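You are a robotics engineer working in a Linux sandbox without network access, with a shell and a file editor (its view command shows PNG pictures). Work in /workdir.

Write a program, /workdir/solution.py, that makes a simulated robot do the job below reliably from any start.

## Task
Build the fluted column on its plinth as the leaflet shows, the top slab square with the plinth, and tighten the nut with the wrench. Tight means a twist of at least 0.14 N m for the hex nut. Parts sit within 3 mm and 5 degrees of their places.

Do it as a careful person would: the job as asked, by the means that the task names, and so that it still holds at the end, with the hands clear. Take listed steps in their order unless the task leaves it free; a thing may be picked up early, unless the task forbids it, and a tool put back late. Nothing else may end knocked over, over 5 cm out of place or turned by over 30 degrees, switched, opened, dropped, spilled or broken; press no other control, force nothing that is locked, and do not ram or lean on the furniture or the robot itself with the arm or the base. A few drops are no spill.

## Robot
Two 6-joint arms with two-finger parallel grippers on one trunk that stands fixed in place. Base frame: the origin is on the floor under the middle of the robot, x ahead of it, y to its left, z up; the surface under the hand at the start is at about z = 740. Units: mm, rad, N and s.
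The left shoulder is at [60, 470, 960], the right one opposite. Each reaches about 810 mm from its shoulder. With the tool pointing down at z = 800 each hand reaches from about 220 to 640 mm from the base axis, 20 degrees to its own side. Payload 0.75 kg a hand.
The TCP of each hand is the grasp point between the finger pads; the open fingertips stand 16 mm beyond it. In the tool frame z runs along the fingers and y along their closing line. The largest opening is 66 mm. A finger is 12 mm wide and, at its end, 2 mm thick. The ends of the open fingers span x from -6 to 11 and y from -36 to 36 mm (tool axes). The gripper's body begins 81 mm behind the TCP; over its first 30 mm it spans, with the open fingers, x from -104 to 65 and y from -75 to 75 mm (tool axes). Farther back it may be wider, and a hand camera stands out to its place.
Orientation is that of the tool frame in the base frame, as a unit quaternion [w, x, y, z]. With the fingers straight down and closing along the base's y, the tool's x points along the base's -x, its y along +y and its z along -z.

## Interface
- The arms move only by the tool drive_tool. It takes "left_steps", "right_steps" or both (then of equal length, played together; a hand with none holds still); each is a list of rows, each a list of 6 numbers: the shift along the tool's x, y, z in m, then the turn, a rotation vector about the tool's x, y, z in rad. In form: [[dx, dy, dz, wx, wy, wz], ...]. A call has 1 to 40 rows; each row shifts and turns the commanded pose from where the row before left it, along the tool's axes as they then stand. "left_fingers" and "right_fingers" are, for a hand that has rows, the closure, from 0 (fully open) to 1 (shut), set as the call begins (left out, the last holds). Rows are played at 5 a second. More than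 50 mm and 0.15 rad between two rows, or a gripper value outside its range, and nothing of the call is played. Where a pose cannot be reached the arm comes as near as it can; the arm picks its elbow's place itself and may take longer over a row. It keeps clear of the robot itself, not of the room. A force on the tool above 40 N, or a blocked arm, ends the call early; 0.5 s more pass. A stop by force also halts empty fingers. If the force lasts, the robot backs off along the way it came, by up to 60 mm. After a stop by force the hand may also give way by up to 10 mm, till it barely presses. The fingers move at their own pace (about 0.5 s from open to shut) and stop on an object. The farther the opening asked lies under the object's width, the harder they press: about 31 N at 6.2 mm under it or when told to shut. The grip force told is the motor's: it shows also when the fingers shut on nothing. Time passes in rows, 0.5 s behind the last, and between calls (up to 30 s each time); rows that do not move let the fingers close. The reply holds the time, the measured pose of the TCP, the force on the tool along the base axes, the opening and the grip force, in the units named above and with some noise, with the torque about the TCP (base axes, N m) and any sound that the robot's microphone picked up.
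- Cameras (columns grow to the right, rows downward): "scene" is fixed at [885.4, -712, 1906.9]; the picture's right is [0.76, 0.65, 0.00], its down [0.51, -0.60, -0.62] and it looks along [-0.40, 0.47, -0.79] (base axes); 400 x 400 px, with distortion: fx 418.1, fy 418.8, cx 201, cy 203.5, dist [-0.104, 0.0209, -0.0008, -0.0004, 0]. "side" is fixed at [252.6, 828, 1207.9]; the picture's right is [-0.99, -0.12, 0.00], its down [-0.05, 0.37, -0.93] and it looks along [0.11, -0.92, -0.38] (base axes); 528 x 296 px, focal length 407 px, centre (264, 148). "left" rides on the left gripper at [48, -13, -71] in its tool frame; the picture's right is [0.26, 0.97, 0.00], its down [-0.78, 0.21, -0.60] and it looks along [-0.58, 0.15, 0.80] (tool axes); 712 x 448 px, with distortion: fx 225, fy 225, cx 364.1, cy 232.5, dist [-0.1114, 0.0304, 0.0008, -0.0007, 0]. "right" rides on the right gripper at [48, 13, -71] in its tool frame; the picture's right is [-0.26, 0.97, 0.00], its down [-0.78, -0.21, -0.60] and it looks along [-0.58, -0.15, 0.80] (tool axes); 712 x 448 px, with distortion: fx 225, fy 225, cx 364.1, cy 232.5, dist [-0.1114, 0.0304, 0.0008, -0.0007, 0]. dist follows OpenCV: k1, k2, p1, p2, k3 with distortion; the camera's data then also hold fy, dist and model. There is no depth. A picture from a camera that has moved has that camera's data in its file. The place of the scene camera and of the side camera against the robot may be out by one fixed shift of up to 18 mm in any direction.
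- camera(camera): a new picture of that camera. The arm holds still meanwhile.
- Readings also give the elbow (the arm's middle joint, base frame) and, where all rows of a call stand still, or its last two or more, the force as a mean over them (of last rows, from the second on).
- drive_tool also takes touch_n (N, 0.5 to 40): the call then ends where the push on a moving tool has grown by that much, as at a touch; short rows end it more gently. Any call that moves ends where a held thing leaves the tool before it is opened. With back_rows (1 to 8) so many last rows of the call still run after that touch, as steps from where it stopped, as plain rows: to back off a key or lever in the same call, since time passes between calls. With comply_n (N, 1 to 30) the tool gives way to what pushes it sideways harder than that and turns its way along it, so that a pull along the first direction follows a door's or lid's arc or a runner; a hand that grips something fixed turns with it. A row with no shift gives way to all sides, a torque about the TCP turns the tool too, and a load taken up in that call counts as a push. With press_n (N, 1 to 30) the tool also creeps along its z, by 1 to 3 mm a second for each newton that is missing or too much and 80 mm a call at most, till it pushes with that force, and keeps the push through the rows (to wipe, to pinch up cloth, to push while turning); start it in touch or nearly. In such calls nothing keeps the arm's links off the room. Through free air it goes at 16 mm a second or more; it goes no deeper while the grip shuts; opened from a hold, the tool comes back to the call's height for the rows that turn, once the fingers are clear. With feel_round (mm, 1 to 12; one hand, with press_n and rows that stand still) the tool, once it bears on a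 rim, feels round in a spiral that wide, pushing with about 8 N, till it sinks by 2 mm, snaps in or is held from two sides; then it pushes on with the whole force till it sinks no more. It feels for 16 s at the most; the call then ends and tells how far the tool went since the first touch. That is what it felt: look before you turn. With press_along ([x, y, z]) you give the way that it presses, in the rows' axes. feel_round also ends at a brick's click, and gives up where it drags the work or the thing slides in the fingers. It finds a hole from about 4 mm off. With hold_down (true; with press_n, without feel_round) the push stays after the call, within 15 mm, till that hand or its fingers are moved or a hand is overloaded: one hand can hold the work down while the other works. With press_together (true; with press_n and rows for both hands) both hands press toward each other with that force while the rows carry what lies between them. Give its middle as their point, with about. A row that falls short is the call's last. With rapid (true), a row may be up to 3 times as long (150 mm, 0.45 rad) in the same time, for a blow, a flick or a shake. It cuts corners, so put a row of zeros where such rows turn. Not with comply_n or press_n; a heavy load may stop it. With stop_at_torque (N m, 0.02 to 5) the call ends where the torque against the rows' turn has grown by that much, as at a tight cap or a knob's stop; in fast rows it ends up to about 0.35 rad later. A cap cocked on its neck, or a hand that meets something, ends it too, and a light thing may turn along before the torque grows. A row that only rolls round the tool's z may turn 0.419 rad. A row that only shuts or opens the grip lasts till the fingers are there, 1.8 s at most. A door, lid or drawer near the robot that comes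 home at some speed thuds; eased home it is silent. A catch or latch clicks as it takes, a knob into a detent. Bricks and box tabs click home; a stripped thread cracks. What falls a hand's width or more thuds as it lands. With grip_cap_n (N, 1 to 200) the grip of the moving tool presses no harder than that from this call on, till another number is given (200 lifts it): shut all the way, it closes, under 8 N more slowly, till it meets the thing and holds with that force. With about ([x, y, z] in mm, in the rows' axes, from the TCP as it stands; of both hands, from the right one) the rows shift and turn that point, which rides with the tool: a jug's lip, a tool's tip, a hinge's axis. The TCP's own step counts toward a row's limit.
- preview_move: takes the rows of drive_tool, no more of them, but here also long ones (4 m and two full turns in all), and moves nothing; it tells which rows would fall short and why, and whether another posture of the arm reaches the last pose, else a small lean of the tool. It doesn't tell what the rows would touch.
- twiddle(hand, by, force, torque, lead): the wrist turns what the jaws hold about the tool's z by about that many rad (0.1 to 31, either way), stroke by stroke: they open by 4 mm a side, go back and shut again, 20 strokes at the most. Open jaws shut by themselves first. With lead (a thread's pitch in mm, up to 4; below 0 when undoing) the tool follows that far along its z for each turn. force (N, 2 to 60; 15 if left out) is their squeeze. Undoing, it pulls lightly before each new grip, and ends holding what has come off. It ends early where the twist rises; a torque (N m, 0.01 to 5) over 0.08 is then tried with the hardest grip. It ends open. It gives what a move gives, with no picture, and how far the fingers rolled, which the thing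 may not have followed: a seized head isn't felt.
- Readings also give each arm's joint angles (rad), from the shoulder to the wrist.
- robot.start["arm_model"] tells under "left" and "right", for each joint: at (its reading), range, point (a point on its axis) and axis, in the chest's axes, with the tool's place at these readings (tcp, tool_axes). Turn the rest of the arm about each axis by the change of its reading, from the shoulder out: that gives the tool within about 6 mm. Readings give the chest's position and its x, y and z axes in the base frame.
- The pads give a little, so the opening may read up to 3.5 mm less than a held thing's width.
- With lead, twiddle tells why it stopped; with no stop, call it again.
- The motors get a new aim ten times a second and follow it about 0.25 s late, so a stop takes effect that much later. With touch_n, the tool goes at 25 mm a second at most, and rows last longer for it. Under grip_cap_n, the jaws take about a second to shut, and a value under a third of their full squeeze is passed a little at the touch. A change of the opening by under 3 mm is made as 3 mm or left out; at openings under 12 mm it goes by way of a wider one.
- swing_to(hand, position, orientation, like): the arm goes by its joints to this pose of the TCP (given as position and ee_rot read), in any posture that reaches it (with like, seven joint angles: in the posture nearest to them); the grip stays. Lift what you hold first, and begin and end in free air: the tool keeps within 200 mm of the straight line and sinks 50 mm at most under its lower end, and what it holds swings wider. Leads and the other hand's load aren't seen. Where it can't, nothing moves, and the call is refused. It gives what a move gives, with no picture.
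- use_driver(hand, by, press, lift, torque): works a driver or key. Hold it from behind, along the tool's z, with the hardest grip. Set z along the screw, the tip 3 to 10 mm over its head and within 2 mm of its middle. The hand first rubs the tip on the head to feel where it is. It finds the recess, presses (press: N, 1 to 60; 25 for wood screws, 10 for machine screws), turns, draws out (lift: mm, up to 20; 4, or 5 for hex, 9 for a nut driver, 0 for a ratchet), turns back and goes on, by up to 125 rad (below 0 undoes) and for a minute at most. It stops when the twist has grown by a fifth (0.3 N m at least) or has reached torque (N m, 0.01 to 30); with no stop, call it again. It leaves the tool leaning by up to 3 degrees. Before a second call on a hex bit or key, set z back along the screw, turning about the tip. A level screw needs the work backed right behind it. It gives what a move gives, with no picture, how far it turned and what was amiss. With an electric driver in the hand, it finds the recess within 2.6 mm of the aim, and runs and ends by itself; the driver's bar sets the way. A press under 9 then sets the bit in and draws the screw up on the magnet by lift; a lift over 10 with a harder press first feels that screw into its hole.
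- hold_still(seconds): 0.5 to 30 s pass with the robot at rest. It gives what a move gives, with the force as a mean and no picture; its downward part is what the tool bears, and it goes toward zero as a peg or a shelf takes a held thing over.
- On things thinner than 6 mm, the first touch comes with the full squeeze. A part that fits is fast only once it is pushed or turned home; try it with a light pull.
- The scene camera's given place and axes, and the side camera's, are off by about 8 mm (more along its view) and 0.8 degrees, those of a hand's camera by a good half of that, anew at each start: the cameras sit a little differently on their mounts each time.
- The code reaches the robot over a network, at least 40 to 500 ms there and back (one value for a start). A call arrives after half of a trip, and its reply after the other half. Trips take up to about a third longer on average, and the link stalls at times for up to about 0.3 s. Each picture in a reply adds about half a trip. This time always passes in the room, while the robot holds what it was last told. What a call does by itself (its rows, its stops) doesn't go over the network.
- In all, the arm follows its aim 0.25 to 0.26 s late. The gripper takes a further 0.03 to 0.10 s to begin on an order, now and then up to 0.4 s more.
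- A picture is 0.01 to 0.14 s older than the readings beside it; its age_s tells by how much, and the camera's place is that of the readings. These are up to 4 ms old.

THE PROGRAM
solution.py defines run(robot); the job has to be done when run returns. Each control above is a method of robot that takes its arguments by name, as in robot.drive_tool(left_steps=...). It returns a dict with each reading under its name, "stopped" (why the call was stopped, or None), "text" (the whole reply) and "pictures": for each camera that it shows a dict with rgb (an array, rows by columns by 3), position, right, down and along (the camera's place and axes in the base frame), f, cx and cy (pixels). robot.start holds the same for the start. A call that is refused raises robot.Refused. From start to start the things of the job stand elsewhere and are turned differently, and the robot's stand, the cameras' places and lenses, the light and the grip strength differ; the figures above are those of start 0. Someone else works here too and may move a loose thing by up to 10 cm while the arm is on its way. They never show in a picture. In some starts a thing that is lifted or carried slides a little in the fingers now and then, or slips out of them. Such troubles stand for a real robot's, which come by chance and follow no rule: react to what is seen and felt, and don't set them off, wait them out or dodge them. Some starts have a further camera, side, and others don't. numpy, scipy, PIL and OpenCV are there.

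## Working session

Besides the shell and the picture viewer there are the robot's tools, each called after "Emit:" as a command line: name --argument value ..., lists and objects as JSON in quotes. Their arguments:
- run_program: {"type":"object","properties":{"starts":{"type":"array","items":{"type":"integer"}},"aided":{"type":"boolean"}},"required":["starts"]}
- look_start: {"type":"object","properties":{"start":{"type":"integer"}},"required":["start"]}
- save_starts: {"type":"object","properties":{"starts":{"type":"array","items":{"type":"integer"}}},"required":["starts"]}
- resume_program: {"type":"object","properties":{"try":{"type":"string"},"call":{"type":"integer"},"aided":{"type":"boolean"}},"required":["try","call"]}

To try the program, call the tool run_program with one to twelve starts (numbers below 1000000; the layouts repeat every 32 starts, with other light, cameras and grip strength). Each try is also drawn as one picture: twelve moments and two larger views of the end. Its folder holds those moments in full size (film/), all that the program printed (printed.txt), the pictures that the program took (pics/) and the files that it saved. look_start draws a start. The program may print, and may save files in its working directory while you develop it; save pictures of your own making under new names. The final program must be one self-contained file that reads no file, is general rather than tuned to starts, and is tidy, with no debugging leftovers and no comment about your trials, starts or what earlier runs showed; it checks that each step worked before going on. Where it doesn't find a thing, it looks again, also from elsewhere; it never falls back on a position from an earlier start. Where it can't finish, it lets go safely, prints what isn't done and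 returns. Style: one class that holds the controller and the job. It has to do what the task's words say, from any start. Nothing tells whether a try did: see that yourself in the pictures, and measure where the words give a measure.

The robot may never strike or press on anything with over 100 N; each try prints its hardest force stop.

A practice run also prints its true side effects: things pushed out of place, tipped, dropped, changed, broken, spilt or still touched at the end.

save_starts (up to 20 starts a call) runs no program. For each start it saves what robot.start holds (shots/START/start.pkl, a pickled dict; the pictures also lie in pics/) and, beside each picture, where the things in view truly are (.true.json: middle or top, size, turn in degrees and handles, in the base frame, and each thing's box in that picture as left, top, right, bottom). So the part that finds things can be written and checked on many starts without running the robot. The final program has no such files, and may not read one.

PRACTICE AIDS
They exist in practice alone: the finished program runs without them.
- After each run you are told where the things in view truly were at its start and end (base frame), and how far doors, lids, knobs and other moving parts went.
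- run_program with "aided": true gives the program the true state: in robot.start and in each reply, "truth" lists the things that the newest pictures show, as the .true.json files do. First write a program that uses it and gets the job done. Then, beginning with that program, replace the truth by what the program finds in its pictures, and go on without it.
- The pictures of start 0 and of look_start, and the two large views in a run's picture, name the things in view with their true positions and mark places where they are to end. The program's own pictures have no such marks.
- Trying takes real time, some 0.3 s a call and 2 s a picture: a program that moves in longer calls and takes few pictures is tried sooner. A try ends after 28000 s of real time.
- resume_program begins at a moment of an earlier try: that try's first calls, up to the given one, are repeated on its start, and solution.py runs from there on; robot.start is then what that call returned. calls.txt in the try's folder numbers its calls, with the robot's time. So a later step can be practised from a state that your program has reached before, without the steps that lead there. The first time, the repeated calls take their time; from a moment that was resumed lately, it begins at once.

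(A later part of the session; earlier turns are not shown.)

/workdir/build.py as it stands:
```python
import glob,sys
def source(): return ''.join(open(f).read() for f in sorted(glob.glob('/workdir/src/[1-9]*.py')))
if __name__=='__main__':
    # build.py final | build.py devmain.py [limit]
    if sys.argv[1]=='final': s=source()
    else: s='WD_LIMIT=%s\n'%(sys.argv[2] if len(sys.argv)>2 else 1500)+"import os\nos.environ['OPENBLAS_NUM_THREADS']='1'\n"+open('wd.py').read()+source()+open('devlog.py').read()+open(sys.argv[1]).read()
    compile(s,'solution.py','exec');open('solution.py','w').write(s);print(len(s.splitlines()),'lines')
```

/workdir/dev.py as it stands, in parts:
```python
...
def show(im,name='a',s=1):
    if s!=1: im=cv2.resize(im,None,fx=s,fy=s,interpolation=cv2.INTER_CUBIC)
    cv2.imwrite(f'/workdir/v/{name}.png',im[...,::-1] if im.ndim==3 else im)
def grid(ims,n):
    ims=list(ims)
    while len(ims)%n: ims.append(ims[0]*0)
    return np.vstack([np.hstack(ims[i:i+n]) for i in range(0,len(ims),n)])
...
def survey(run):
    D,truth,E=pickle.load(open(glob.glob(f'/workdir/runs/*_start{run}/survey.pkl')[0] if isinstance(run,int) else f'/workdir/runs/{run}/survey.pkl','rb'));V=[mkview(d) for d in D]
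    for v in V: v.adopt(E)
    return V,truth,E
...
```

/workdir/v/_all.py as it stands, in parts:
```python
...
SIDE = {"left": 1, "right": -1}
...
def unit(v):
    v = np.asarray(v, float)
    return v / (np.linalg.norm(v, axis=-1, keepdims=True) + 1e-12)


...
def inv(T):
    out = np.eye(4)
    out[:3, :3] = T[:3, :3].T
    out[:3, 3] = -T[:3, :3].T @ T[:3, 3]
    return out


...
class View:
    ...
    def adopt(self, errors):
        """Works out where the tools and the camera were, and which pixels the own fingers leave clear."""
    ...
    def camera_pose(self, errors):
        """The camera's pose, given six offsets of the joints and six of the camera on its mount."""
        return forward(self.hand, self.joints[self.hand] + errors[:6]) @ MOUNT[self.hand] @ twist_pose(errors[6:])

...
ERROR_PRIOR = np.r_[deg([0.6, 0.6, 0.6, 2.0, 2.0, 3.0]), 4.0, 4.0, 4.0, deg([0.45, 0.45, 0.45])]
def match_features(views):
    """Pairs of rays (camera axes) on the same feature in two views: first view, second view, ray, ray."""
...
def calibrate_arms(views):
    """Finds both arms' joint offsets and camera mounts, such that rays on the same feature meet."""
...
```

Emit:
run_program --starts '[65,72,73,75,79,81,83,86,92,93,71,84]' --aided true

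```text
start 65: the program ran to its end; ended at 149 s after 79 calls; force stops 0; side effects: none; picture: runs/014_start65/film.png
truly, at the start (base frame, mm): fluted stave middle [395.0, 399.0, 821.0], turned -37.0 degrees; fluted stave middle [306.0, 589.0, 821.0], turned -93.0 degrees; fluted stave middle [271.0, 489.0, 821.0], turned -152.0 degrees; fluted stave middle [656.0, 388.0, 821.0], turned -16.0 degrees; fluted stave middle [536.0, 362.0, 821.0], turned -101.0 degrees; fluted stave middle [470.0, 341.0, 821.0], turned -105.0 degrees; fluted stave middle [237.0, 201.0, 821.0], turned -14.0 degrees; fluted stave middle [272.0, 423.0, 821.0], turned 60.0 degrees; base ring middle [332.0, -4.0, 750.0], turned 112.0 degrees; thin neck ring middle [331.0, -181.0, 745.0], turned 73.0 degrees; flared ring middle [557.0, 42.0, 748.0], turned 64.0 degrees; square top slab middle [511.0, -167.0, 747.0], turned 7.0 degrees; steel strap middle [335.0, 294.0, 759.0], turned -91.0 degrees; hex nut middle [346.0, 194.0, 753.0], turned -90.0 degrees; spanner middle [285.0, 290.0, 759.0], turned -90.0 degrees; column plinth middle [465.0, 240.0, 845.0], turned -90.0 degrees
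truly, at the end (base frame, mm): fluted stave middle [395.0, 399.0, 821.0], turned -37.0 degrees; fluted stave middle [306.0, 589.0, 821.0], turned -93.0 degrees; fluted stave middle [271.0, 489.0, 821.0], turned -152.0 degrees; fluted stave middle [656.0, 388.0, 821.0], turned -16.0 degrees; fluted stave middle [536.0, 362.0, 821.0], turned -101.0 degrees; fluted stave middle [470.0, 341.0, 821.0], turned -105.0 degrees; fluted stave middle [237.0, 201.0, 821.0], turned -14.0 degrees; fluted stave middle [272.0, 423.0, 821.0], turned 60.0 degrees; base ring middle [332.0, -4.0, 750.0], turned 112.0 degrees; thin neck ring middle [331.0, -181.0, 745.0], turned 73.0 degrees; flared ring middle [557.0, 42.0, 748.0], turned 64.0 degrees; square top slab middle [511.0, -167.0, 747.0], turned 7.0 degrees; steel strap middle [335.0, 294.0, 759.0], turned -91.0 degrees; hex nut middle [346.0, 194.0, 753.0], turned -90.0 degrees; column plinth middle [465.0, 240.0, 845.0], turned -90.0 degrees; spanner middle [285.0, 290.0, 759.0], turned -90.0 degrees

start 72: the program ran to its end; ended at 150 s after 79 calls; force stops 0; side effects: none; picture: runs/014_start72/film.png
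truly, at the start (base frame, mm): fluted stave middle [598.0, 137.0, 821.0], turned 168.0 degrees; fluted stave middle [233.0, -5.0, 821.0], turned -40.0 degrees; fluted stave middle [306.0, 372.0, 821.0], turned 95.0 degrees; fluted stave middle [375.0, 191.0, 821.0], turned 28.0 degrees; fluted stave middle [445.0, 183.0, 821.0], turned -73.0 degrees; fluted stave middle [419.0, 443.0, 821.0], turned -43.0 degrees; fluted stave middle [591.0, 86.0, 821.0], turned -42.0 degrees; fluted stave middle [493.0, 200.0, 821.0], turned 44.0 degrees; base ring middle [288.0, -129.0, 750.0], turned 121.0 degrees; thin neck ring middle [328.0, -280.0, 745.0], turned -90.0 degrees; flared ring middle [484.0, -159.0, 748.0], turned 142.0 degrees; square top slab middle [481.0, -340.0, 747.0], turned -174.0 degrees; steel strap middle [371.0, 136.0, 755.0], turned 6.0 degrees; hex nut middle [345.0, 16.0, 748.0], turned -86.0 degrees; spanner middle [285.0, 90.0, 759.0], turned -90.0 degrees; column plinth middle [465.0, 40.0, 845.0], turned -90.0 degrees
truly, at the end (base frame, mm): fluted stave middle [598.0, 137.0, 821.0], turned 168.0 degrees; fluted stave middle [233.0, -5.0, 821.0], turned -40.0 degrees; fluted stave middle [306.0, 372.0, 821.0], turned 95.0 degrees; fluted stave middle [375.0, 191.0, 821.0], turned 28.0 degrees; fluted stave middle [445.0, 183.0, 821.0], turned -73.0 degrees; fluted stave middle [419.0, 443.0, 821.0], turned -43.0 degrees; fluted stave middle [591.0, 86.0, 821.0], turned -42.0 degrees; fluted stave middle [493.0, 200.0, 821.0], turned 44.0 degrees; base ring middle [288.0, -129.0, 750.0], turned 121.0 degrees; thin neck ring middle [328.0, -280.0, 745.0], turned -90.0 degrees; flared ring middle [484.0, -159.0, 748.0], turned 142.0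 degrees; square top slab middle [481.0, -340.0, 747.0], turned -174.0 degrees; steel strap middle [371.0, 136.0, 755.0], turned 6.0 degrees; hex nut middle [345.0, 16.0, 748.0], turned -86.0 degrees; spanner middle [285.0, 90.0, 759.0], turned -90.0 degrees; column plinth middle [465.0, 40.0, 845.0], turned -90.0 degrees

start 73: the program ran to its end; ended at 163 s after 79 calls; force stops 0; side effects: none; picture: runs/014_start73/film.png
truly, at the start (base frame, mm): fluted stave middle [247.0, 45.0, 821.0], turned 6.0 degrees; fluted stave middle [270.0, 366.0, 821.0], turned -33.0 degrees; fluted stave middle [382.0, 420.0, 821.0], turned -8.0 degrees; fluted stave middle [674.0, 276.0, 821.0], turned 121.0 degrees; fluted stave middle [454.0, 130.0, 821.0], turned 23.0 degrees; fluted stave middle [339.0, 383.0, 821.0], turned -63.0 degrees; fluted stave middle [587.0, 141.0, 821.0], turned 34.0 degrees; fluted stave middle [257.0, 230.0, 821.0], turned -177.0 degrees; base ring middle [290.0, -119.0, 750.0], turned -107.0 degrees; thin neck ring middle [333.0, -335.0, 745.0], turned -169.0 degrees; flared ring middle [458.0, -133.0, 748.0], turned -22.0 degrees; square top slab middle [480.0, -358.0, 747.0], turned 72.0 degrees; steel strap middle [493.0, -106.0, 758.0], turned 28.0 degrees; hex nut middle [329.0, 22.0, 748.0], turned -92.0 degrees; spanner middle [285.0, 90.0, 759.0], turned -90.0 degrees; column plinth middle [465.0, 40.0, 845.0], turned -90.0 degrees
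truly, at the end (base frame, mm): fluted stave middle [247.0, 45.0, 821.0], turned 6.0 degrees; fluted stave middle [270.0, 366.0, 821.0], turned -33.0 degrees; fluted stave middle [382.0, 420.0, 821.0], turned -8.0 degrees; fluted stave middle [674.0, 276.0, 821.0], turned 121.0 degrees; fluted stave middle [454.0, 130.0, 821.0], turned 23.0 degrees; fluted stave middle [339.0, 383.0, 821.0], turned -63.0 degrees; fluted stave middle [587.0, 141.0, 821.0], turned 34.0 degrees; fluted stave middle [257.0, 230.0, 821.0], turned -177.0 degrees; base ring middle [290.0, -119.0, 750.0], turned -107.0 degrees; thin neck ring middle [333.0, -335.0, 745.0], turned -169.0 degrees; flared ring middle [458.0, -133.0, 748.0], turned -22.0 degrees; square top slab middle [480.0, -358.0, 747.0], turned 72.0 degrees; steel strap middle [493.0, -106.0, 758.0], turned 28.0 degrees; hex nut middle [329.0, 22.0, 748.0], turned -92.0 degrees; spanner middle [285.0, 90.0, 759.0], turned -90.0 degrees; column plinth middle [465.0, 40.0, 845.0], turned -90.0 degrees

start 75: the program ran to its end; ended at 173 s after 79 calls; force stops 0; side effects: none; picture: runs/014_start75/film.png
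truly, at the start (base frame, mm): fluted stave middle [420.0, 427.0, 821.0], turned 44.0 degrees; fluted stave middle [591.0, 97.0, 821.0], turned -55.0 degrees; fluted stave middle [646.0, 360.0, 821.0], turned -107.0 degrees; fluted stave middle [443.0, 164.0, 821.0], turned -61.0 degrees; fluted stave middle [316.0, -112.0, 766.0], turned 63.0 degrees; fluted stave middle [282.0, 233.0, 821.0], turned 151.0 degrees; fluted stave middle [333.0, 379.0, 821.0], turned -55.0 degrees; fluted stave middle [438.0, 137.0, 746.0], turned -179.0 degrees; base ring middle [296.0, -157.0, 750.0], turned 7.0 degrees; thin neck ring middle [308.0, -331.0, 745.0], turned -132.0 degrees; flared ring middle [467.0, -186.0, 748.0], turned -10.0 degrees; square top slab middle [494.0, -388.0, 747.0], turned 138.0 degrees; steel strap middle [585.0, -41.0, 742.0], turned 124.0 degrees; hex nut middle [343.0, 6.0, 748.0], turned -95.0 degrees; column plinth middle [465.0, 40.0, 845.0], turned -90.0 degrees; spanner middle [295.0, 94.0, 759.0], turned -90.0 degrees
truly, at the end (base frame, mm): fluted stave middle [420.0, 427.0, 821.0], turned 44.0 degrees; fluted stave middle [591.0, 97.0, 821.0], turned -55.0 degrees; fluted stave middle [646.0, 360.0, 821.0], turned -107.0 degrees; fluted stave middle [443.0, 164.0, 821.0], turned -61.0 degrees; fluted stave middle [316.0, -112.0, 766.0], turned 63.0 degrees; fluted stave middle [282.0, 233.0, 821.0], turned 151.0 degrees; fluted stave middle [333.0, 379.0, 821.0], turned -55.0 degrees; fluted stave middle [438.0, 137.0, 746.0], turned -179.0 degrees; base ring middle [296.0, -157.0, 750.0], turned 7.0 degrees; thin neck ring middle [308.0, -331.0, 745.0], turned -132.0 degrees; flared ring middle [467.0, -186.0, 748.0], turned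 -10.0 degrees; square top slab middle [494.0, -388.0, 747.0], turned 138.0 degrees; steel strap middle [585.0, -41.0, 742.0], turned 124.0 degrees; hex nut middle [343.0, 6.0, 748.0], turned -95.0 degrees; spanner middle [295.0, 94.0, 759.0], turned -90.0 degrees; column plinth middle [465.0, 40.0, 845.0], turned -90.0 degrees

start 79: the program ran to its end; ended at 139 s after 79 calls; force stops 0; side effects: none; picture: runs/014_start79/film.png
truly, at the start (base frame, mm): fluted stave middle [411.0, 386.0, 821.0], turned 8.0 degrees; fluted stave middle [372.0, 63.0, 821.0], turned -137.0 degrees; fluted stave middle [566.0, 94.0, 821.0], turned -119.0 degrees; fluted stave middle [614.0, 26.0, 821.0], turned 28.0 degrees; fluted stave middle [491.0, 120.0, 821.0], turned -36.0 degrees; fluted stave middle [293.0, 261.0, 821.0], turned -123.0 degrees; fluted stave middle [262.0, 160.0, 821.0], turned -10.0 degrees; fluted stave middle [268.0, 213.0, 821.0], turned 154.0 degrees; base ring middle [294.0, -168.0, 750.0], turned -2.0 degrees; thin neck ring middle [392.0, -382.0, 745.0], turned 60.0 degrees; flared ring middle [496.0, -177.0, 748.0], turned -50.0 degrees; square top slab middle [588.0, -369.0, 747.0], turned 19.0 degrees; steel strap middle [602.0, 248.0, 742.0], turned 82.0 degrees; hex nut middle [343.0, -14.0, 748.0], turned -89.0 degrees; spanner middle [292.0, 41.0, 759.0], turned -89.0 degrees; column plinth middle [465.0, -10.0, 845.0], turned -90.0 degrees
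truly, at the end (base frame, mm): fluted stave middle [411.0, 386.0, 821.0], turned 8.0 degrees; fluted stave middle [372.0, 63.0, 821.0], turned -137.0 degrees; fluted stave middle [566.0, 94.0, 821.0], turned -119.0 degrees; fluted stave middle [614.0, 26.0, 821.0], turned 28.0 degrees; fluted stave middle [491.0, 120.0, 821.0], turned -36.0 degrees; fluted stave middle [293.0, 261.0, 821.0], turned -123.0 degrees; fluted stave middle [262.0, 160.0, 821.0], turned -10.0 degrees; fluted stave middle [268.0, 213.0, 821.0], turned 154.0 degrees; base ring middle [294.0, -168.0, 750.0], turned -2.0 degrees; thin neck ring middle [392.0, -382.0, 745.0], turned 60.0 degrees; flared ring middle [496.0, -177.0, 748.0], turned -50.0 degrees; square top slab middle [588.0, -369.0, 747.0], turned 19.0 degrees; steel strap middle [602.0, 248.0, 742.0], turned 82.0 degrees; hex nut middle [343.0, -14.0, 748.0], turned -89.0 degrees; spanner middle [292.0, 41.0, 759.0], turned -89.0 degrees; column plinth middle [465.0, -10.0, 845.0], turned -90.0 degrees

start 81: the program ran to its end; ended at 160 s after 80 calls; force stops 0; side effects: none; picture: runs/014_start81/film.png
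truly, at the start (base frame, mm): fluted stave middle [410.0, 232.0, 821.0], turned -73.0 degrees; fluted stave middle [598.0, 348.0, 821.0], turned -6.0 degrees; fluted stave middle [500.0, 174.0, 821.0], turned -71.0 degrees; fluted stave middle [641.0, 174.0, 821.0], turned 176.0 degrees; fluted stave middle [236.0, 303.0, 821.0], turned -50.0 degrees; fluted stave middle [484.0, 231.0, 821.0], turned -3.0 degrees; fluted stave middle [383.0, 448.0, 821.0], turned 102.0 degrees; fluted stave middle [305.0, 450.0, 821.0], turned -160.0 degrees; base ring middle [341.0, -92.0, 750.0], turned 14.0 degrees; thin neck ring middle [348.0, -346.0, 745.0], turned 49.0 degrees; flared ring middle [537.0, -97.0, 748.0], turned 88.0 degrees; square top slab middle [531.0, -238.0, 747.0], turned 177.0 degrees; steel strap middle [579.0, 154.0, 742.0], turned 76.0 degrees; hex nut middle [338.0, 56.0, 752.0], turned -106.0 degrees; spanner middle [292.0, 123.0, 759.0], turned -88.0 degrees; column plinth middle [465.0, 90.0, 845.0], turned -90.0 degrees
truly, at the end (base frame, mm): fluted stave middle [410.0, 232.0, 821.0], turned -73.0 degrees; fluted stave middle [598.0, 348.0, 821.0], turned -6.0 degrees; fluted stave middle [500.0, 174.0, 821.0], turned -71.0 degrees; fluted stave middle [641.0, 174.0, 821.0], turned 176.0 degrees; fluted stave middle [236.0, 303.0, 821.0], turned -50.0 degrees; fluted stave middle [484.0, 231.0, 821.0], turned -3.0 degrees; fluted stave middle [383.0, 448.0, 821.0], turned 102.0 degrees; fluted stave middle [305.0, 450.0, 821.0], turned -160.0 degrees; base ring middle [341.0, -92.0, 750.0], turned 14.0 degrees; thin neck ring middle [348.0, -346.0, 745.0], turned 49.0 degrees; flared ring middle [537.0, -97.0, 748.0], turned 88.0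 degrees; square top slab middle [531.0, -238.0, 747.0], turned 177.0 degrees; steel strap middle [579.0, 154.0, 742.0], turned 76.0 degrees; hex nut middle [338.0, 56.0, 752.0], turned -106.0 degrees; column plinth middle [465.0, 90.0, 845.0], turned -90.0 degrees; spanner middle [292.0, 123.0, 759.0], turned -88.0 degrees

start 83: the program ran to its end; ended at 138 s after 79 calls; force stops 0; side effects: none; picture: runs/014_start83/film.png
truly, at the start (base frame, mm): fluted stave middle [315.0, 219.0, 821.0], turned 34.0 degrees; fluted stave middle [284.0, 157.0, 821.0], turned -136.0 degrees; fluted stave middle [536.0, 117.0, 821.0], turned 33.0 degrees; fluted stave middle [679.0, 328.0, 821.0], turned 4.0 degrees; fluted stave middle [280.0, -181.0, 746.0], turned 136.0 degrees; fluted stave middle [683.0, 262.0, 821.0], turned 156.0 degrees; fluted stave middle [491.0, 386.0, 821.0], turned 124.0 degrees; fluted stave middle [627.0, 94.0, 821.0], turned 82.0 degrees; base ring middle [429.0, -214.0, 750.0], turned 116.0 degrees; thin neck ring middle [343.0, -411.0, 745.0], turned 34.0 degrees; flared ring middle [610.0, -212.0, 748.0], turned 177.0 degrees; square top slab middle [493.0, -404.0, 747.0], turned -172.0 degrees; steel strap middle [392.0, 63.0, 757.0], turned 97.0 degrees; hex nut middle [390.0, -12.0, 748.0], turned -91.0 degrees; spanner middle [335.0, 40.0, 759.0], turned -90.0 degrees; column plinth middle [515.0, -10.0, 845.0], turned -90.0 degrees
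truly, at the end (base frame, mm): fluted stave middle [315.0, 219.0, 821.0], turned 34.0 degrees; fluted stave middle [284.0, 157.0, 821.0], turned -136.0 degrees; fluted stave middle [536.0, 117.0, 821.0], turned 33.0 degrees; fluted stave middle [679.0, 328.0, 821.0], turned 4.0 degrees; fluted stave middle [280.0, -181.0, 746.0], turned 136.0 degrees; fluted stave middle [683.0, 262.0, 821.0], turned 156.0 degrees; fluted stave middle [491.0, 386.0, 821.0], turned 124.0 degrees; fluted stave middle [627.0, 94.0, 821.0], turned 82.0 degrees; base ring middle [429.0, -214.0, 750.0], turned 116.0 degrees; thin neck ring middle [343.0, -411.0, 745.0], turned 34.0 degrees; flared ring middle [610.0, -212.0, 748.0], turned 177.0 degrees; square top slab middle [493.0, -404.0, 747.0], turned -172.0 degrees; steel strap middle [392.0, 63.0, 757.0], turned 97.0 degrees; hex nut middle [390.0, -12.0, 748.0], turned -91.0 degrees; spanner middle [335.0, 40.0, 759.0], turned -90.0 degrees; column plinth middle [515.0, -10.0, 845.0], turned -90.0 degrees

start 86: the program ran to its end; ended at 130 s after 70 calls; force stops 0; side effects: none; picture: runs/014_start86/film.png
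truly, at the start (base frame, mm): fluted stave middle [595.0, 362.0, 821.0], turned -36.0 degrees; fluted stave middle [397.0, 152.0, 826.0], turned -7.0 degrees; fluted stave middle [760.0, 226.0, 821.0], turned 161.0 degrees; fluted stave middle [517.0, 420.0, 821.0], turned -76.0 degrees; fluted stave middle [321.0, 203.0, 821.0], turned 93.0 degrees; fluted stave middle [498.0, 162.0, 821.0], turned 73.0 degrees; fluted stave middle [394.0, 91.0, 826.0], turned -60.0 degrees; fluted stave middle [676.0, 41.0, 821.0], turned 36.0 degrees; base ring middle [367.0, -118.0, 750.0], turned 160.0 degrees; thin neck ring middle [437.0, -306.0, 745.0], turned 118.0 degrees; flared ring middle [545.0, -137.0, 748.0], turned 75.0 degrees; square top slab middle [599.0, -304.0, 747.0], turned -179.0 degrees; steel strap middle [617.0, 146.0, 742.0], turned -164.0 degrees; hex nut middle [373.0, -3.0, 752.0], turned -93.0 degrees; spanner middle [335.0, 90.0, 759.0], turned -90.0 degrees; column plinth middle [515.0, 40.0, 845.0], turned -90.0 degrees
truly, at the end (base frame, mm): fluted stave middle [595.0, 362.0, 821.0], turned -36.0 degrees; fluted stave middle [397.0, 152.0, 826.0], turned -7.0 degrees; fluted stave middle [760.0, 226.0, 821.0], turned 161.0 degrees; fluted stave middle [517.0, 420.0, 821.0], turned -76.0 degrees; fluted stave middle [321.0, 203.0, 821.0], turned 93.0 degrees; fluted stave middle [498.0, 162.0, 821.0], turned 73.0 degrees; fluted stave middle [394.0, 91.0, 826.0], turned -60.0 degrees; fluted stave middle [676.0, 41.0, 821.0], turned 36.0 degrees; base ring middle [367.0, -118.0, 750.0], turned 160.0 degrees; thin neck ring middle [437.0, -306.0, 745.0], turned 118.0 degrees; flared ring middle [545.0, -137.0, 748.0], turned 75.0 degrees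; square top slab middle [599.0, -304.0, 747.0], turned -179.0 degrees; steel strap middle [617.0, 146.0, 742.0], turned -164.0 degrees; hex nut middle [373.0, -3.0, 752.0], turned -93.0 degrees

start 92: the program ran to its end; ended at 148 s after 79 calls; force stops 0; side effects: none; picture: runs/014_start92/film.png
truly, at the start (base frame, mm): fluted stave middle [299.0, 427.0, 821.0], turned -121.0 degrees; fluted stave middle [261.0, 236.0, 821.0], turned -167.0 degrees; fluted stave middle [367.0, 194.0, 821.0], turned 68.0 degrees; fluted stave middle [552.0, 139.0, 821.0], turned 78.0 degrees; fluted stave middle [600.0, 247.0, 821.0], turned -6.0 degrees; fluted stave middle [393.0, 150.0, 821.0], turned 93.0 degrees; fluted stave middle [456.0, 167.0, 821.0], turned 142.0 degrees; fluted stave middle [224.0, 213.0, 821.0], turned 177.0 degrees; base ring middle [358.0, -145.0, 750.0], turned -63.0 degrees; thin neck ring middle [304.0, -328.0, 745.0], turned 72.0 degrees; flared ring middle [517.0, -161.0, 748.0], turned 171.0 degrees; square top slab middle [480.0, -323.0, 747.0], turned -55.0 degrees; steel strap middle [620.0, 131.0, 742.0], turned -63.0 degrees; hex nut middle [335.0, -5.0, 760.0], turned -90.0 degrees; spanner middle [285.0, 90.0, 759.0], turned -90.0 degrees; column plinth middle [465.0, 40.0, 845.0], turned -90.0 degrees
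truly, at the end (base frame, mm): fluted stave middle [299.0, 427.0, 821.0], turned -121.0 degrees; fluted stave middle [261.0, 236.0, 821.0], turned -167.0 degrees; fluted stave middle [367.0, 194.0, 821.0], turned 68.0 degrees; fluted stave middle [552.0, 139.0, 821.0], turned 78.0 degrees; fluted stave middle [600.0, 247.0, 821.0], turned -6.0 degrees; fluted stave middle [393.0, 150.0, 821.0], turned 93.0 degrees; fluted stave middle [456.0, 167.0, 821.0], turned 142.0 degrees; fluted stave middle [224.0, 213.0, 821.0], turned 177.0 degrees; base ring middle [358.0, -145.0, 750.0], turned -63.0 degrees; thin neck ring middle [304.0, -328.0, 745.0], turned 72.0 degrees; flared ring middle [517.0, -161.0, 748.0], turned 171.0 degrees; square top slab middle [480.0, -323.0, 747.0], turned -55.0 degrees; steel strap middle [620.0, 131.0, 742.0], turned -63.0 degrees; hex nut middle [335.0, -5.0, 760.0], turned -90.0 degrees; spanner middle [285.0, 90.0, 759.0], turned -90.0 degrees; column plinth middle [465.0, 40.0, 845.0], turned -90.0 degrees

start 93: the program ran to its end; ended at 145 s after 79 calls; force stops 0; side effects: none; picture: runs/014_start93/film.png
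truly, at the start (base frame, mm): fluted stave middle [655.0, 105.0, 821.0], turned -132.0 degrees; fluted stave middle [293.0, 214.0, 821.0], turned 137.0 degrees; fluted stave middle [640.0, 36.0, 821.0], turned 146.0 degrees; fluted stave middle [588.0, 162.0, 821.0], turned 85.0 degrees; fluted stave middle [316.0, 301.0, 821.0], turned 155.0 degrees; fluted stave middle [407.0, 357.0, 821.0], turned -146.0 degrees; fluted stave middle [459.0, 180.0, 821.0], turned -175.0 degrees; fluted stave middle [521.0, 462.0, 821.0], turned 173.0 degrees; base ring middle [371.0, -192.0, 750.0], turned 111.0 degrees; thin neck ring middle [380.0, -360.0, 745.0], turned 3.0 degrees; flared ring middle [593.0, -129.0, 748.0], turned 49.0 degrees; square top slab middle [542.0, -367.0, 747.0], turned 115.0 degrees; steel strap middle [417.0, -92.0, 742.0], turned -14.0 degrees; hex nut middle [376.0, 5.0, 748.0], turned -89.0 degrees; spanner middle [335.0, 90.0, 759.0], turned -90.0 degrees; column plinth middle [515.0, 40.0, 845.0], turned -90.0 degrees
truly, at the end (base frame, mm): fluted stave middle [655.0, 105.0, 821.0], turned -132.0 degrees; fluted stave middle [293.0, 214.0, 821.0], turned 137.0 degrees; fluted stave middle [640.0, 36.0, 821.0], turned 146.0 degrees; fluted stave middle [588.0, 162.0, 821.0], turned 85.0 degrees; fluted stave middle [316.0, 301.0, 821.0], turned 155.0 degrees; fluted stave middle [407.0, 357.0, 821.0], turned -146.0 degrees; fluted stave middle [459.0, 180.0, 821.0], turned -175.0 degrees; fluted stave middle [521.0, 462.0, 821.0], turned 173.0 degrees; base ring middle [371.0, -192.0, 750.0], turned 111.0 degrees; thin neck ring middle [380.0, -360.0, 745.0], turned 3.0 degrees; flared ring middle [593.0, -129.0, 748.0], turned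 49.0 degrees; square top slab middle [542.0, -367.0, 747.0], turned 115.0 degrees; steel strap middle [417.0, -92.0, 742.0], turned -14.0 degrees; hex nut middle [376.0, 5.0, 748.0], turned -89.0 degrees; spanner middle [335.0, 90.0, 759.0], turned -90.0 degrees; column plinth middle [515.0, 40.0, 845.0], turned -90.0 degrees

start 71: the program ran to its end; ended at 139 s after 79 calls; force stops 0; side effects: none; picture: runs/014_start71/film.png
truly, at the start (base frame, mm): fluted stave middle [519.0, 163.0, 821.0], turned -14.0 degrees; fluted stave middle [205.0, 219.0, 821.0], turned -71.0 degrees; fluted stave middle [518.0, 396.0, 821.0], turned 29.0 degrees; fluted stave middle [537.0, 27.0, 821.0], turned -37.0 degrees; fluted stave middle [511.0, 77.0, 821.0], turned -137.0 degrees; fluted stave middle [513.0, 344.0, 821.0], turned -146.0 degrees; fluted stave middle [277.0, 43.0, 826.0], turned 172.0 degrees; fluted stave middle [334.0, 332.0, 821.0], turned -56.0 degrees; base ring middle [240.0, -177.0, 750.0], turned -102.0 degrees; thin neck ring middle [293.0, -384.0, 745.0], turned -10.0 degrees; flared ring middle [473.0, -205.0, 748.0], turned -109.0 degrees; square top slab middle [479.0, -460.0, 747.0], turned 84.0 degrees; steel strap middle [487.0, -170.0, 758.0], turned -109.0 degrees; hex nut middle [286.0, -55.0, 760.0], turned -99.0 degrees; column plinth middle [415.0, -10.0, 845.0], turned -90.0 degrees; spanner middle [235.0, 40.0, 759.0], turned -90.0 degrees
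truly, at the end (base frame, mm): fluted stave middle [519.0, 163.0, 821.0], turned -14.0 degrees; fluted stave middle [205.0, 219.0, 821.0], turned -71.0 degrees; fluted stave middle [518.0, 396.0, 821.0], turned 29.0 degrees; fluted stave middle [537.0, 27.0, 821.0], turned -37.0 degrees; fluted stave middle [511.0, 77.0, 821.0], turned -137.0 degrees; fluted stave middle [513.0, 344.0, 821.0], turned -146.0 degrees; fluted stave middle [277.0, 43.0, 826.0], turned 172.0 degrees; fluted stave middle [334.0, 332.0, 821.0], turned -56.0 degrees; base ring middle [240.0, -177.0, 750.0], turned -102.0 degrees; thin neck ring middle [293.0, -384.0, 745.0], turned -10.0 degrees; flared ring middle [473.0, -205.0, 748.0], turned -109.0 degrees; square top slab middle [479.0, -460.0, 747.0], turned 84.0 degrees; steel strap middle [487.0, -170.0, 758.0], turned -109.0 degrees; hex nut middle [286.0, -55.0, 760.0], turned -99.0 degrees; spanner middle [235.0, 40.0, 759.0], turned -90.0 degrees; column plinth middle [415.0, -10.0, 845.0], turned -90.0 degrees

start 84: the program ran to its end; ended at 161 s after 79 calls; force stops 0; side effects: none; picture: runs/014_start84/film.png
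truly, at the start (base frame, mm): fluted stave middle [591.0, 68.0, 821.0], turned 159.0 degrees; fluted stave middle [334.0, -36.0, 826.0], turned 108.0 degrees; fluted stave middle [400.0, 23.0, 821.0], turned 83.0 degrees; fluted stave middle [390.0, 250.0, 821.0], turned -142.0 degrees; fluted stave middle [275.0, 111.0, 821.0], turned -29.0 degrees; fluted stave middle [554.0, 13.0, 821.0], turned -48.0 degrees; fluted stave middle [460.0, 34.0, 821.0], turned 92.0 degrees; fluted stave middle [682.0, 131.0, 821.0], turned -131.0 degrees; base ring middle [294.0, -279.0, 750.0], turned -73.0 degrees; thin neck ring middle [317.0, -439.0, 745.0], turned 93.0 degrees; flared ring middle [503.0, -322.0, 748.0], turned 39.0 degrees; square top slab middle [480.0, -526.0, 747.0], turned -39.0 degrees; steel strap middle [453.0, -205.0, 742.0], turned 1.0 degrees; spanner middle [285.0, -60.0, 759.0], turned -90.0 degrees; column plinth middle [465.0, -110.0, 845.0], turned -90.0 degrees
truly, at the end (base frame, mm): fluted stave middle [591.0, 68.0, 821.0], turned 159.0 degrees; fluted stave middle [334.0, -36.0, 826.0], turned 108.0 degrees; fluted stave middle [400.0, 23.0, 821.0], turned 83.0 degrees; fluted stave middle [390.0, 250.0, 821.0], turned -142.0 degrees; fluted stave middle [275.0, 111.0, 821.0], turned -29.0 degrees; fluted stave middle [554.0, 13.0, 821.0], turned -48.0 degrees; fluted stave middle [460.0, 34.0, 821.0], turned 92.0 degrees; fluted stave middle [682.0, 131.0, 821.0], turned -131.0 degrees; base ring middle [294.0, -279.0, 750.0], turned -73.0 degrees; thin neck ring middle [317.0, -439.0, 745.0], turned 93.0 degrees; flared ring middle [503.0, -322.0, 748.0], turned 39.0 degrees; square top slab middle [480.0, -526.0, 747.0], turned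 -39.0 degrees; steel strap middle [453.0, -205.0, 742.0], turned 1.0 degrees; hex nut middle [335.0, -155.0, 760.0], turned -90.0 degrees; column plinth middle [465.0, -110.0, 845.0], turned -90.0 degrees; spanner middle [285.0, -60.0, 759.0], turned -90.0 degrees
```

```bash
cd /workdir; for n in 65 72 73 75 79 81 83 86 92 93 71 84; do echo $n $(cat runs/014_start$n/log.txt | cut -c1-200 | tail -5); done
sed -i 's/^SURV=.*/SURV=[0,4,51,63,38,39,45,52,65,72,73,75,79,81,83,86,92,93,71,84]/' dev.py
(python3 t51.py 65 72 73 75 79 81 > o1.txt &  python3 t51.py 83 86 92 93 71 84 > o2.txt; wait); cat o1.txt o2.txt | grep -v "leaflet\|rack\|board\|rejected"
```

```text
65 survey 70 111.1 4.424586164 missing [] 20.560083553 3 79 149.1 rss 326 cpu 20.980496262
72 survey 70 112.5 4.200030223 missing [] 20.377191058 3 79 149.8 rss 326 cpu 20.863476033
73 survey 70 123.4 4.106623075 missing [] 19.38144404 3 79 162.5 rss 328 cpu 19.831325523
75 survey 70 129.0 4.272550656 missing [] 22.743086167 3 79 172.3 rss 327 cpu 23.202554144
79 survey 70 105.6 3.98442853 missing [] 18.533642864 3 79 138.4 rss 323 cpu 18.888404048
81 survey 70 120.8 4.253763767 missing [] 19.186914282 3 80 159.7 rss 327 cpu 19.479607793
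83 survey 70 103.6 3.916663729 missing [] 22.822441981 3 79 137.4 rss 324 cpu 23.214672517
86 T=[t for t in seen.values() if t['name']=='hex nut'][0] ~~~~~~~~~~~~~~~~~~~~~~~~~~~~~~~~~~~~~~~~~~~~~~~~~~^^^ IndexError: list index out of range rss 330 cpu 19.65931988
92 survey 70 109.8 4.231269069 missing [] 19.769852384 3 79 147.8 rss 327 cpu 20.09207366
93 survey 70 108.2 3.891534173 missing [] 19.378125739 3 79 144.4 rss 330 cpu 19.84615696
71 survey 70 106.7 3.971692162 missing [] 19.374862971 3 79 138.7 rss 327 cpu 19.601452748
84 survey 70 118.0 3.804848626 missing v 30.451012782 3 79 160.9 rss 322 cpu 30.775304268
== start 65 cpu 14 missing [] plinth [463.64 241.53 738.81] 0.4
  !nut         [-1.3  0.3 -1. ] yaw -21 tilt 20/57 [[0.58, 'L0.59 n195']]
== start 72 cpu 13 missing [] plinth [467.87  44.73 740.63] 0.6
  !nut         [ 0.2 -0.7 -4.7] yaw 10 tilt 0/0 [[0.61, 'L0.49 n139']]
== start 73 cpu 13 missing [] plinth [462.5   43.15 737.75] 0.3
  !nut         [-1.2 -2.5 -4.5] yaw -21 tilt 0/0 [[0.61, 'L0.55 n137']]
== start 75 cpu 17 missing [] plinth [460.27  40.08 740.24] -0.1
  !stave       [-6.1 35.7 -6.8] yaw 5 tilt 104/77 [[0.66, 0.48, 0.44, 0.42, 'L0.97 n356']]
  !nut         [-0.3  0.7 -1.9] yaw 24 tilt 13/0 [[0.6, 'L0.56 n137']]
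== start 79 cpu 13 missing [] plinth [462.34 -16.65 740.21] -1.0
  !nut         [1.2 0.8 1.1] yaw 17 tilt 0/0 [[0.54, 'L0.54 n187']]
== start 81 cpu 13 missing [] plinth [456.74  94.02 735.84] 0.2
  !nut         [-0.6 -1.7 -2.2] yaw -21 tilt 0/51 [[0.59, 'L0.46 n170']]
rss 314
== start 83 cpu 16 missing [] plinth [513.34  -6.51 743.61] 0.6
  !nut         [-0.1  1.1  0.4] yaw 19 tilt 16/0 [[0.57, 'L0.60 n166']]
== start 86 cpu 14 missing [] plinth [514.03  39.08 734.02] -0.2
  !stave       [ 1.  -0.1 -1.6] yaw -5 tilt 0/0 [[0.58, 0.44, 'L0.93 n496']]
  !spanner     [-2.8  0.1  3.4] yaw -1 tilt 0/2 [[0.62, 0.51, 'L0.54 n587']]
   nut         no truth [373.74  -2.73 752.97] [[0.66, 'L0.39 n192']]
== start 92 cpu 14 missing [] plinth [470.92  33.55 739.07] -0.7
  !nut         [-0.4 -0.1  0.6] yaw 21 tilt 0/0 [[0.57, 'L0.50 n205']]
== start 93 cpu 14 missing [] plinth [516.26  37.43 742.58] -0.3
  !nut         [ 0.  -0.2 -5. ] yaw 8 tilt 0/0 [[0.61, 'L0.49 n139']]
== start 71 cpu 13 missing [] plinth [414.83  -9.38 737.76] 0.4
  !nut         [-0.7  0.8 -1.4] yaw -22 tilt 9/2 [[0.61, 'L0.49 n180']]
== start 84 cpu 24 missing ['stave'] plinth [ 457.21 -106.78  739.82] 0.4
  !stave       [ 1.   5.6 -3.5] yaw -0 tilt 0/0 [[0.44, 0.35, 'L0.96 n479']]
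  !stave       [ 1.2  5.6 -2.4] yaw 1 tilt 0/0 [[0.42, 0.37, 'L0.79 n566']]
  !stave       [11.3 -5.1 -0.9] yaw -2 tilt 0/0 [[0.38, 0.36, 'L0.83 n527']]
  !stave       [ 4.2 -4.2 -0.6] yaw -74 tilt 0/0 [[0.37, 0.26, 'L0.69 n539']]
  !neck ring   [ 1.   4.  -0.7] yaw 0 tilt 0/0 [[0.76, 'L0.81 n753']]
  !flared ring [ 1.1  4.5 -2.3] yaw 0 tilt 0/0 [[0.75, 'L0.84 n817']]
  !base ring   [ 0.6  4.1 -0.3] yaw 0 tilt 0/0 [[0.63, 'L0.86 n1175']]
  !top slab    [ 1.3  3.9 -0.6] yaw 0 tilt 0/0 [[0.61, 'L0.88 n1068']]
  !spanner     [7.4 6.1 2.2] yaw 177 tilt 0/2 [[0.43, 0.42, 'L0.39 n621']]
  !strap       [ 0.9  4.9 -0.5] yaw -0 tilt 0/0 [[0.75, 'L0.83 n341']]
  !nut         [ 0.3  4.2 -3.2] yaw -7 tilt 19/0 [[0.55, 'L0.72 n147']]
rss 320
```

```bash
cd /workdir; cat > t56.py <<'EOF'
from dev import *
for n in map(int,sys.argv[1:]):
    V,truth,E=survey(n)
    for v in V: v.adopt({h:np.zeros(12) for h in SIDE})
    first,second,a,b=match_features(V);E2,ag=calibrate_arms(V)
    for v in V: v.adopt(E2)
    P=np.array([v.pose for v in V]);A=np.einsum('nij,nj->ni',P[first,:3,:3],a);B=np.einsum('nij,nj->ni',P[second,:3,:3],b);base=unit(P[second,:3,3]-P[first,:3,3]);na,nb=np.cross(base,A),np.cross(base,B)
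    m=225*(na*B).sum(1)/np.sqrt((na**2).sum(1)+(nb**2).sum(1)+.01);ok=abs(m)<.7;own=np.array([v.hand=='left' for v in V])
    cross=own[first]!=own[second]
    print(n,len(V),len(m),ag,'LL %d/%d RR %d/%d LR %d/%d'%tuple(x for s in(own[first]&own[second],~own[first]&~own[second],cross) for x in((ok&s).sum(),s.sum())),'near',(abs(m)<3).sum(),[int((ok&((first==k)|(second==k))).sum()) for k in range(len(V))])
    if os.environ.get('V'):
        for h in SIDE: print((E2[h]/ERROR_PRIOR).round(1))
EOF
python3 t56.py 65 72 73 75 79 81 83 86 92 93 71 52; V=1 python3 t56.py 84
```

```text
65 20 4738 1833 LL 583/1401 RR 766/1483 LR 484/1854 near 2244 [52, 169, 156, 80, 303, 243, 80, 154, 227, 186, 40, 138, 148, 120, 352, 259, 170, 174, 282, 333]
72 20 4120 1497 LL 566/1232 RR 630/1392 LR 301/1496 near 1911 [19, 158, 152, 117, 220, 149, 84, 144, 202, 188, 40, 175, 179, 80, 212, 152, 107, 140, 228, 248]
73 20 4225 1604 LL 550/1242 RR 726/1463 LR 328/1520 near 2014 [26, 181, 174, 141, 236, 119, 42, 128, 203, 178, 67, 161, 131, 60, 253, 263, 100, 195, 247, 303]
75 20 4057 1696 LL 651/1277 RR 573/1285 LR 472/1495 near 2098 [42, 225, 210, 148, 330, 162, 78, 127, 240, 212, 70, 133, 141, 35, 260, 318, 114, 121, 180, 246]
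79 20 4307 1815 LL 726/1310 RR 660/1486 LR 429/1511 near 2226 [28, 207, 208, 201, 268, 115, 92, 218, 292, 252, 88, 160, 132, 35, 266, 341, 133, 138, 242, 214]
81 20 4013 1374 LL 516/1225 RR 523/1208 LR 335/1580 near 1739 [29, 164, 135, 65, 247, 155, 101, 156, 188, 127, 43, 146, 153, 56, 192, 134, 93, 139, 205, 220]
83 20 4178 1487 LL 524/1181 RR 656/1430 LR 307/1567 near 1868 [46, 179, 204, 81, 236, 77, 65, 112, 166, 189, 127, 168, 162, 26, 254, 74, 111, 183, 219, 295]
86 20 4098 1418 LL 422/1042 RR 791/1587 LR 205/1469 near 1830 [31, 133, 131, 89, 133, 57, 57, 123, 160, 135, 84, 181, 127, 42, 214, 262, 101, 219, 263, 294]
92 20 4345 1839 LL 704/1326 RR 734/1567 LR 401/1452 near 2237 [22, 175, 190, 191, 326, 157, 89, 153, 243, 263, 107, 192, 145, 47, 282, 321, 79, 160, 229, 307]
93 20 4234 1589 LL 556/1173 RR 702/1452 LR 331/1609 near 1945 [36, 180, 181, 106, 203, 115, 80, 162, 215, 165, 71, 218, 160, 55, 228, 172, 138, 157, 289, 247]
71 20 4506 1811 LL 595/1276 RR 804/1601 LR 412/1629 near 2213 [57, 189, 202, 163, 307, 110, 72, 114, 167, 221, 83, 183, 165, 44, 345, 310, 107, 165, 251, 367]
52 20 3975 1413 LL 485/1106 RR 734/1649 LR 194/1220 near 1776 [16, 187, 123, 96, 182, 45, 51, 125, 189, 150, 130, 229, 171, 28, 178, 175, 67, 194, 215, 275]
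84 20 3054 1120 LL 388/907 RR 696/1465 LR 36/682 near 1455 [25, 147, 81, 75, 72, 29, 33, 91, 153, 106, 107, 205, 159, 34, 105, 125, 99, 181, 197, 216]
[ 1.8  0.5 -0.8 -0.3 -0.5  0.1  0.  -0.8 -1.4  0.3 -0.1 -0.1]
[-2.   0.2  0.2  2.9  0.1 -0.9  0.3  1.5  0.4 -1.  -0.5 -0.6]
```

```bash
cd /workdir; cat > t57.py <<'EOF'
from dev import *
n=int(sys.argv[1]);V,truth,E=survey(n)
for v in V: v.adopt({h:np.zeros(12) for h in SIDE})
first,second,a,b=match_features(V);owner=np.array([v.hand!='left' for v in V]).astype(int);cross=owner[first]!=owner[second];prior=np.tile(ERROR_PRIOR,2)
def misses(errors):
    P=np.array([v.camera_pose(errors.reshape(2,12)[k]) for v,k in zip(V,owner)]);A=np.einsum('nij,nj->ni',P[first,:3,:3],a);B=np.einsum('nij,nj->ni',P[second,:3,:3],b);base=unit(P[second,:3,3]-P[first,:3,3]);na,nb=np.cross(base,A),np.cross(base,B)
    return 225*(na*B).sum(1)/np.sqrt((na**2).sum(1)+(nb**2).sum(1)+.01)
e=np.r_[E['left'],E['right']];m=misses(e);print(np.histogram(m[cross],np.arange(-12,12.1,1))[0]);print(np.histogram(m[~cross],np.arange(-6,6.1,.5))[0])
def solve(e,scales,mask):
    e=e.copy()
    for step,scale in enumerate(scales):
        miss=misses(e)
        if step%4==0: slope=np.array([(misses(e+1e-3*r)-miss)/1e-3 for r in np.diag(prior)]).T
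        w=1/(1+(miss/scale)**2)**2/scale**2/4*mask;N=slope.T@(slope*w[:,None])+np.eye(24);e-=prior*np.linalg.solve(N,slope.T@(w*miss)+e/prior)
    m=misses(e);print('ok',(abs(m[~cross])<.7).sum(),(abs(m[cross])<.7).sum(),(e/prior).round(1),'sd',np.sqrt(np.diag(np.linalg.inv(N))).round(2)[[0,1,2,12,13,14]]);return e
S=np.r_[np.geomspace(12,.5,14),[.5]*6]
e1=solve(np.zeros(24),S,~cross);m=misses(e1);print(np.histogram(m[cross],np.arange(-12,12.1,1))[0])
e2=solve(e1,[np.where(cross,s,.5) for s in S],1)
e3=solve(np.zeros(24),np.r_[np.geomspace(30,.5,34),[.5]*6],1)
show(grid([V[k].rgb for k in (3,13,5,15)],2))
EOF
python3 t57.py 84; python3 t57.py 86;python3 t57.py 84 >/dev/null
```

```text
[ 5  3  1  6  6  7  5 14 24 22 24 26 17 11  5  5  5  7  4  6  5  3  5  4]
[  8   9   8  10   6   7   4   8  24  39 110 484 481 112  43  22  16   7  10   4   6   7   4   7]
ok 1094 5 [ 0.  -0.1 -0.7 -0.3 -0.5  0.1 -0.  -0.7 -1.6  0.4 -0.1 -0.1  0.   0.3  0.3  2.9  0.1 -0.9  0.3  1.5  0.4 -1.  -0.5 -0.6] sd [1.   0.44 0.32 1.   0.21 0.18]
[ 5  7 12 16 12 26 16 18 21 16  9  5  4  6  8  5  3  4  5  1 10  3  7  2]
ok 1089 17 [ 1.3  0.2 -0.8 -0.3 -0.5  0.1  0.  -0.7 -1.5  0.3 -0.1 -0.1 -0.1  0.3  0.2  2.9  0.1 -0.9  0.3  1.5  0.3 -1.  -0.5 -0.6] sd [0.26 0.35 0.31 0.46 0.21 0.18]
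ok 1082 30 [ 1.7  0.6 -0.9 -0.4 -0.5  0.1  0.  -0.8 -1.2  0.3 -0.1 -0.1 -0.8  0.2  0.2  2.9  0.1 -0.9  0.3  1.5  0.3 -1.  -0.5 -0.6] sd [0.24 0.3  0.28 0.53 0.2  0.18]
[ 11  11  11   9  10  10   5  12  11  10  31 138 101  17  12  12  19  10  14   9   8  10  16  11]
[ 13  14   7  10  12   7  13  18  30  44 116 565 522 125  40  29  13   6  13  13   9   6  10   7]
ok 1223 53 [ 0.  -0.  -0.1  0.4  0.4 -0.1  1.3  0.9  0.7  0.5 -0.5 -0.5  0.   0.9  0.8  0.9 -0.2 -0.7 -0.7 -0.8  2.6  1.   0.6  0.4] sd [1.   0.37 0.27 1.   0.18 0.16]
[ 10   9  10  10   9   9  16  12  47 102  72  34  31  16  15  13  10  19  10   5  12   8  16  12]
ok 1215 208 [-0.5  1.  -0.5  0.4  0.4 -0.1  1.2  0.7  1.   0.3 -0.5 -0.5 -1.4  0.7  0.8  0.9 -0.2 -0.7 -0.7 -0.7  2.5  1.   0.7  0.5] sd [0.13 0.21 0.21 0.15 0.17 0.15]
ok 1214 204 [-0.5  1.  -0.5  0.4  0.4 -0.1  1.2  0.7  1.1  0.3 -0.4 -0.5 -1.4  0.7  0.8  0.9 -0.2 -0.7 -0.7 -0.8  2.5  1.   0.7  0.5] sd [0.14 0.21 0.21 0.16 0.17 0.15]
```

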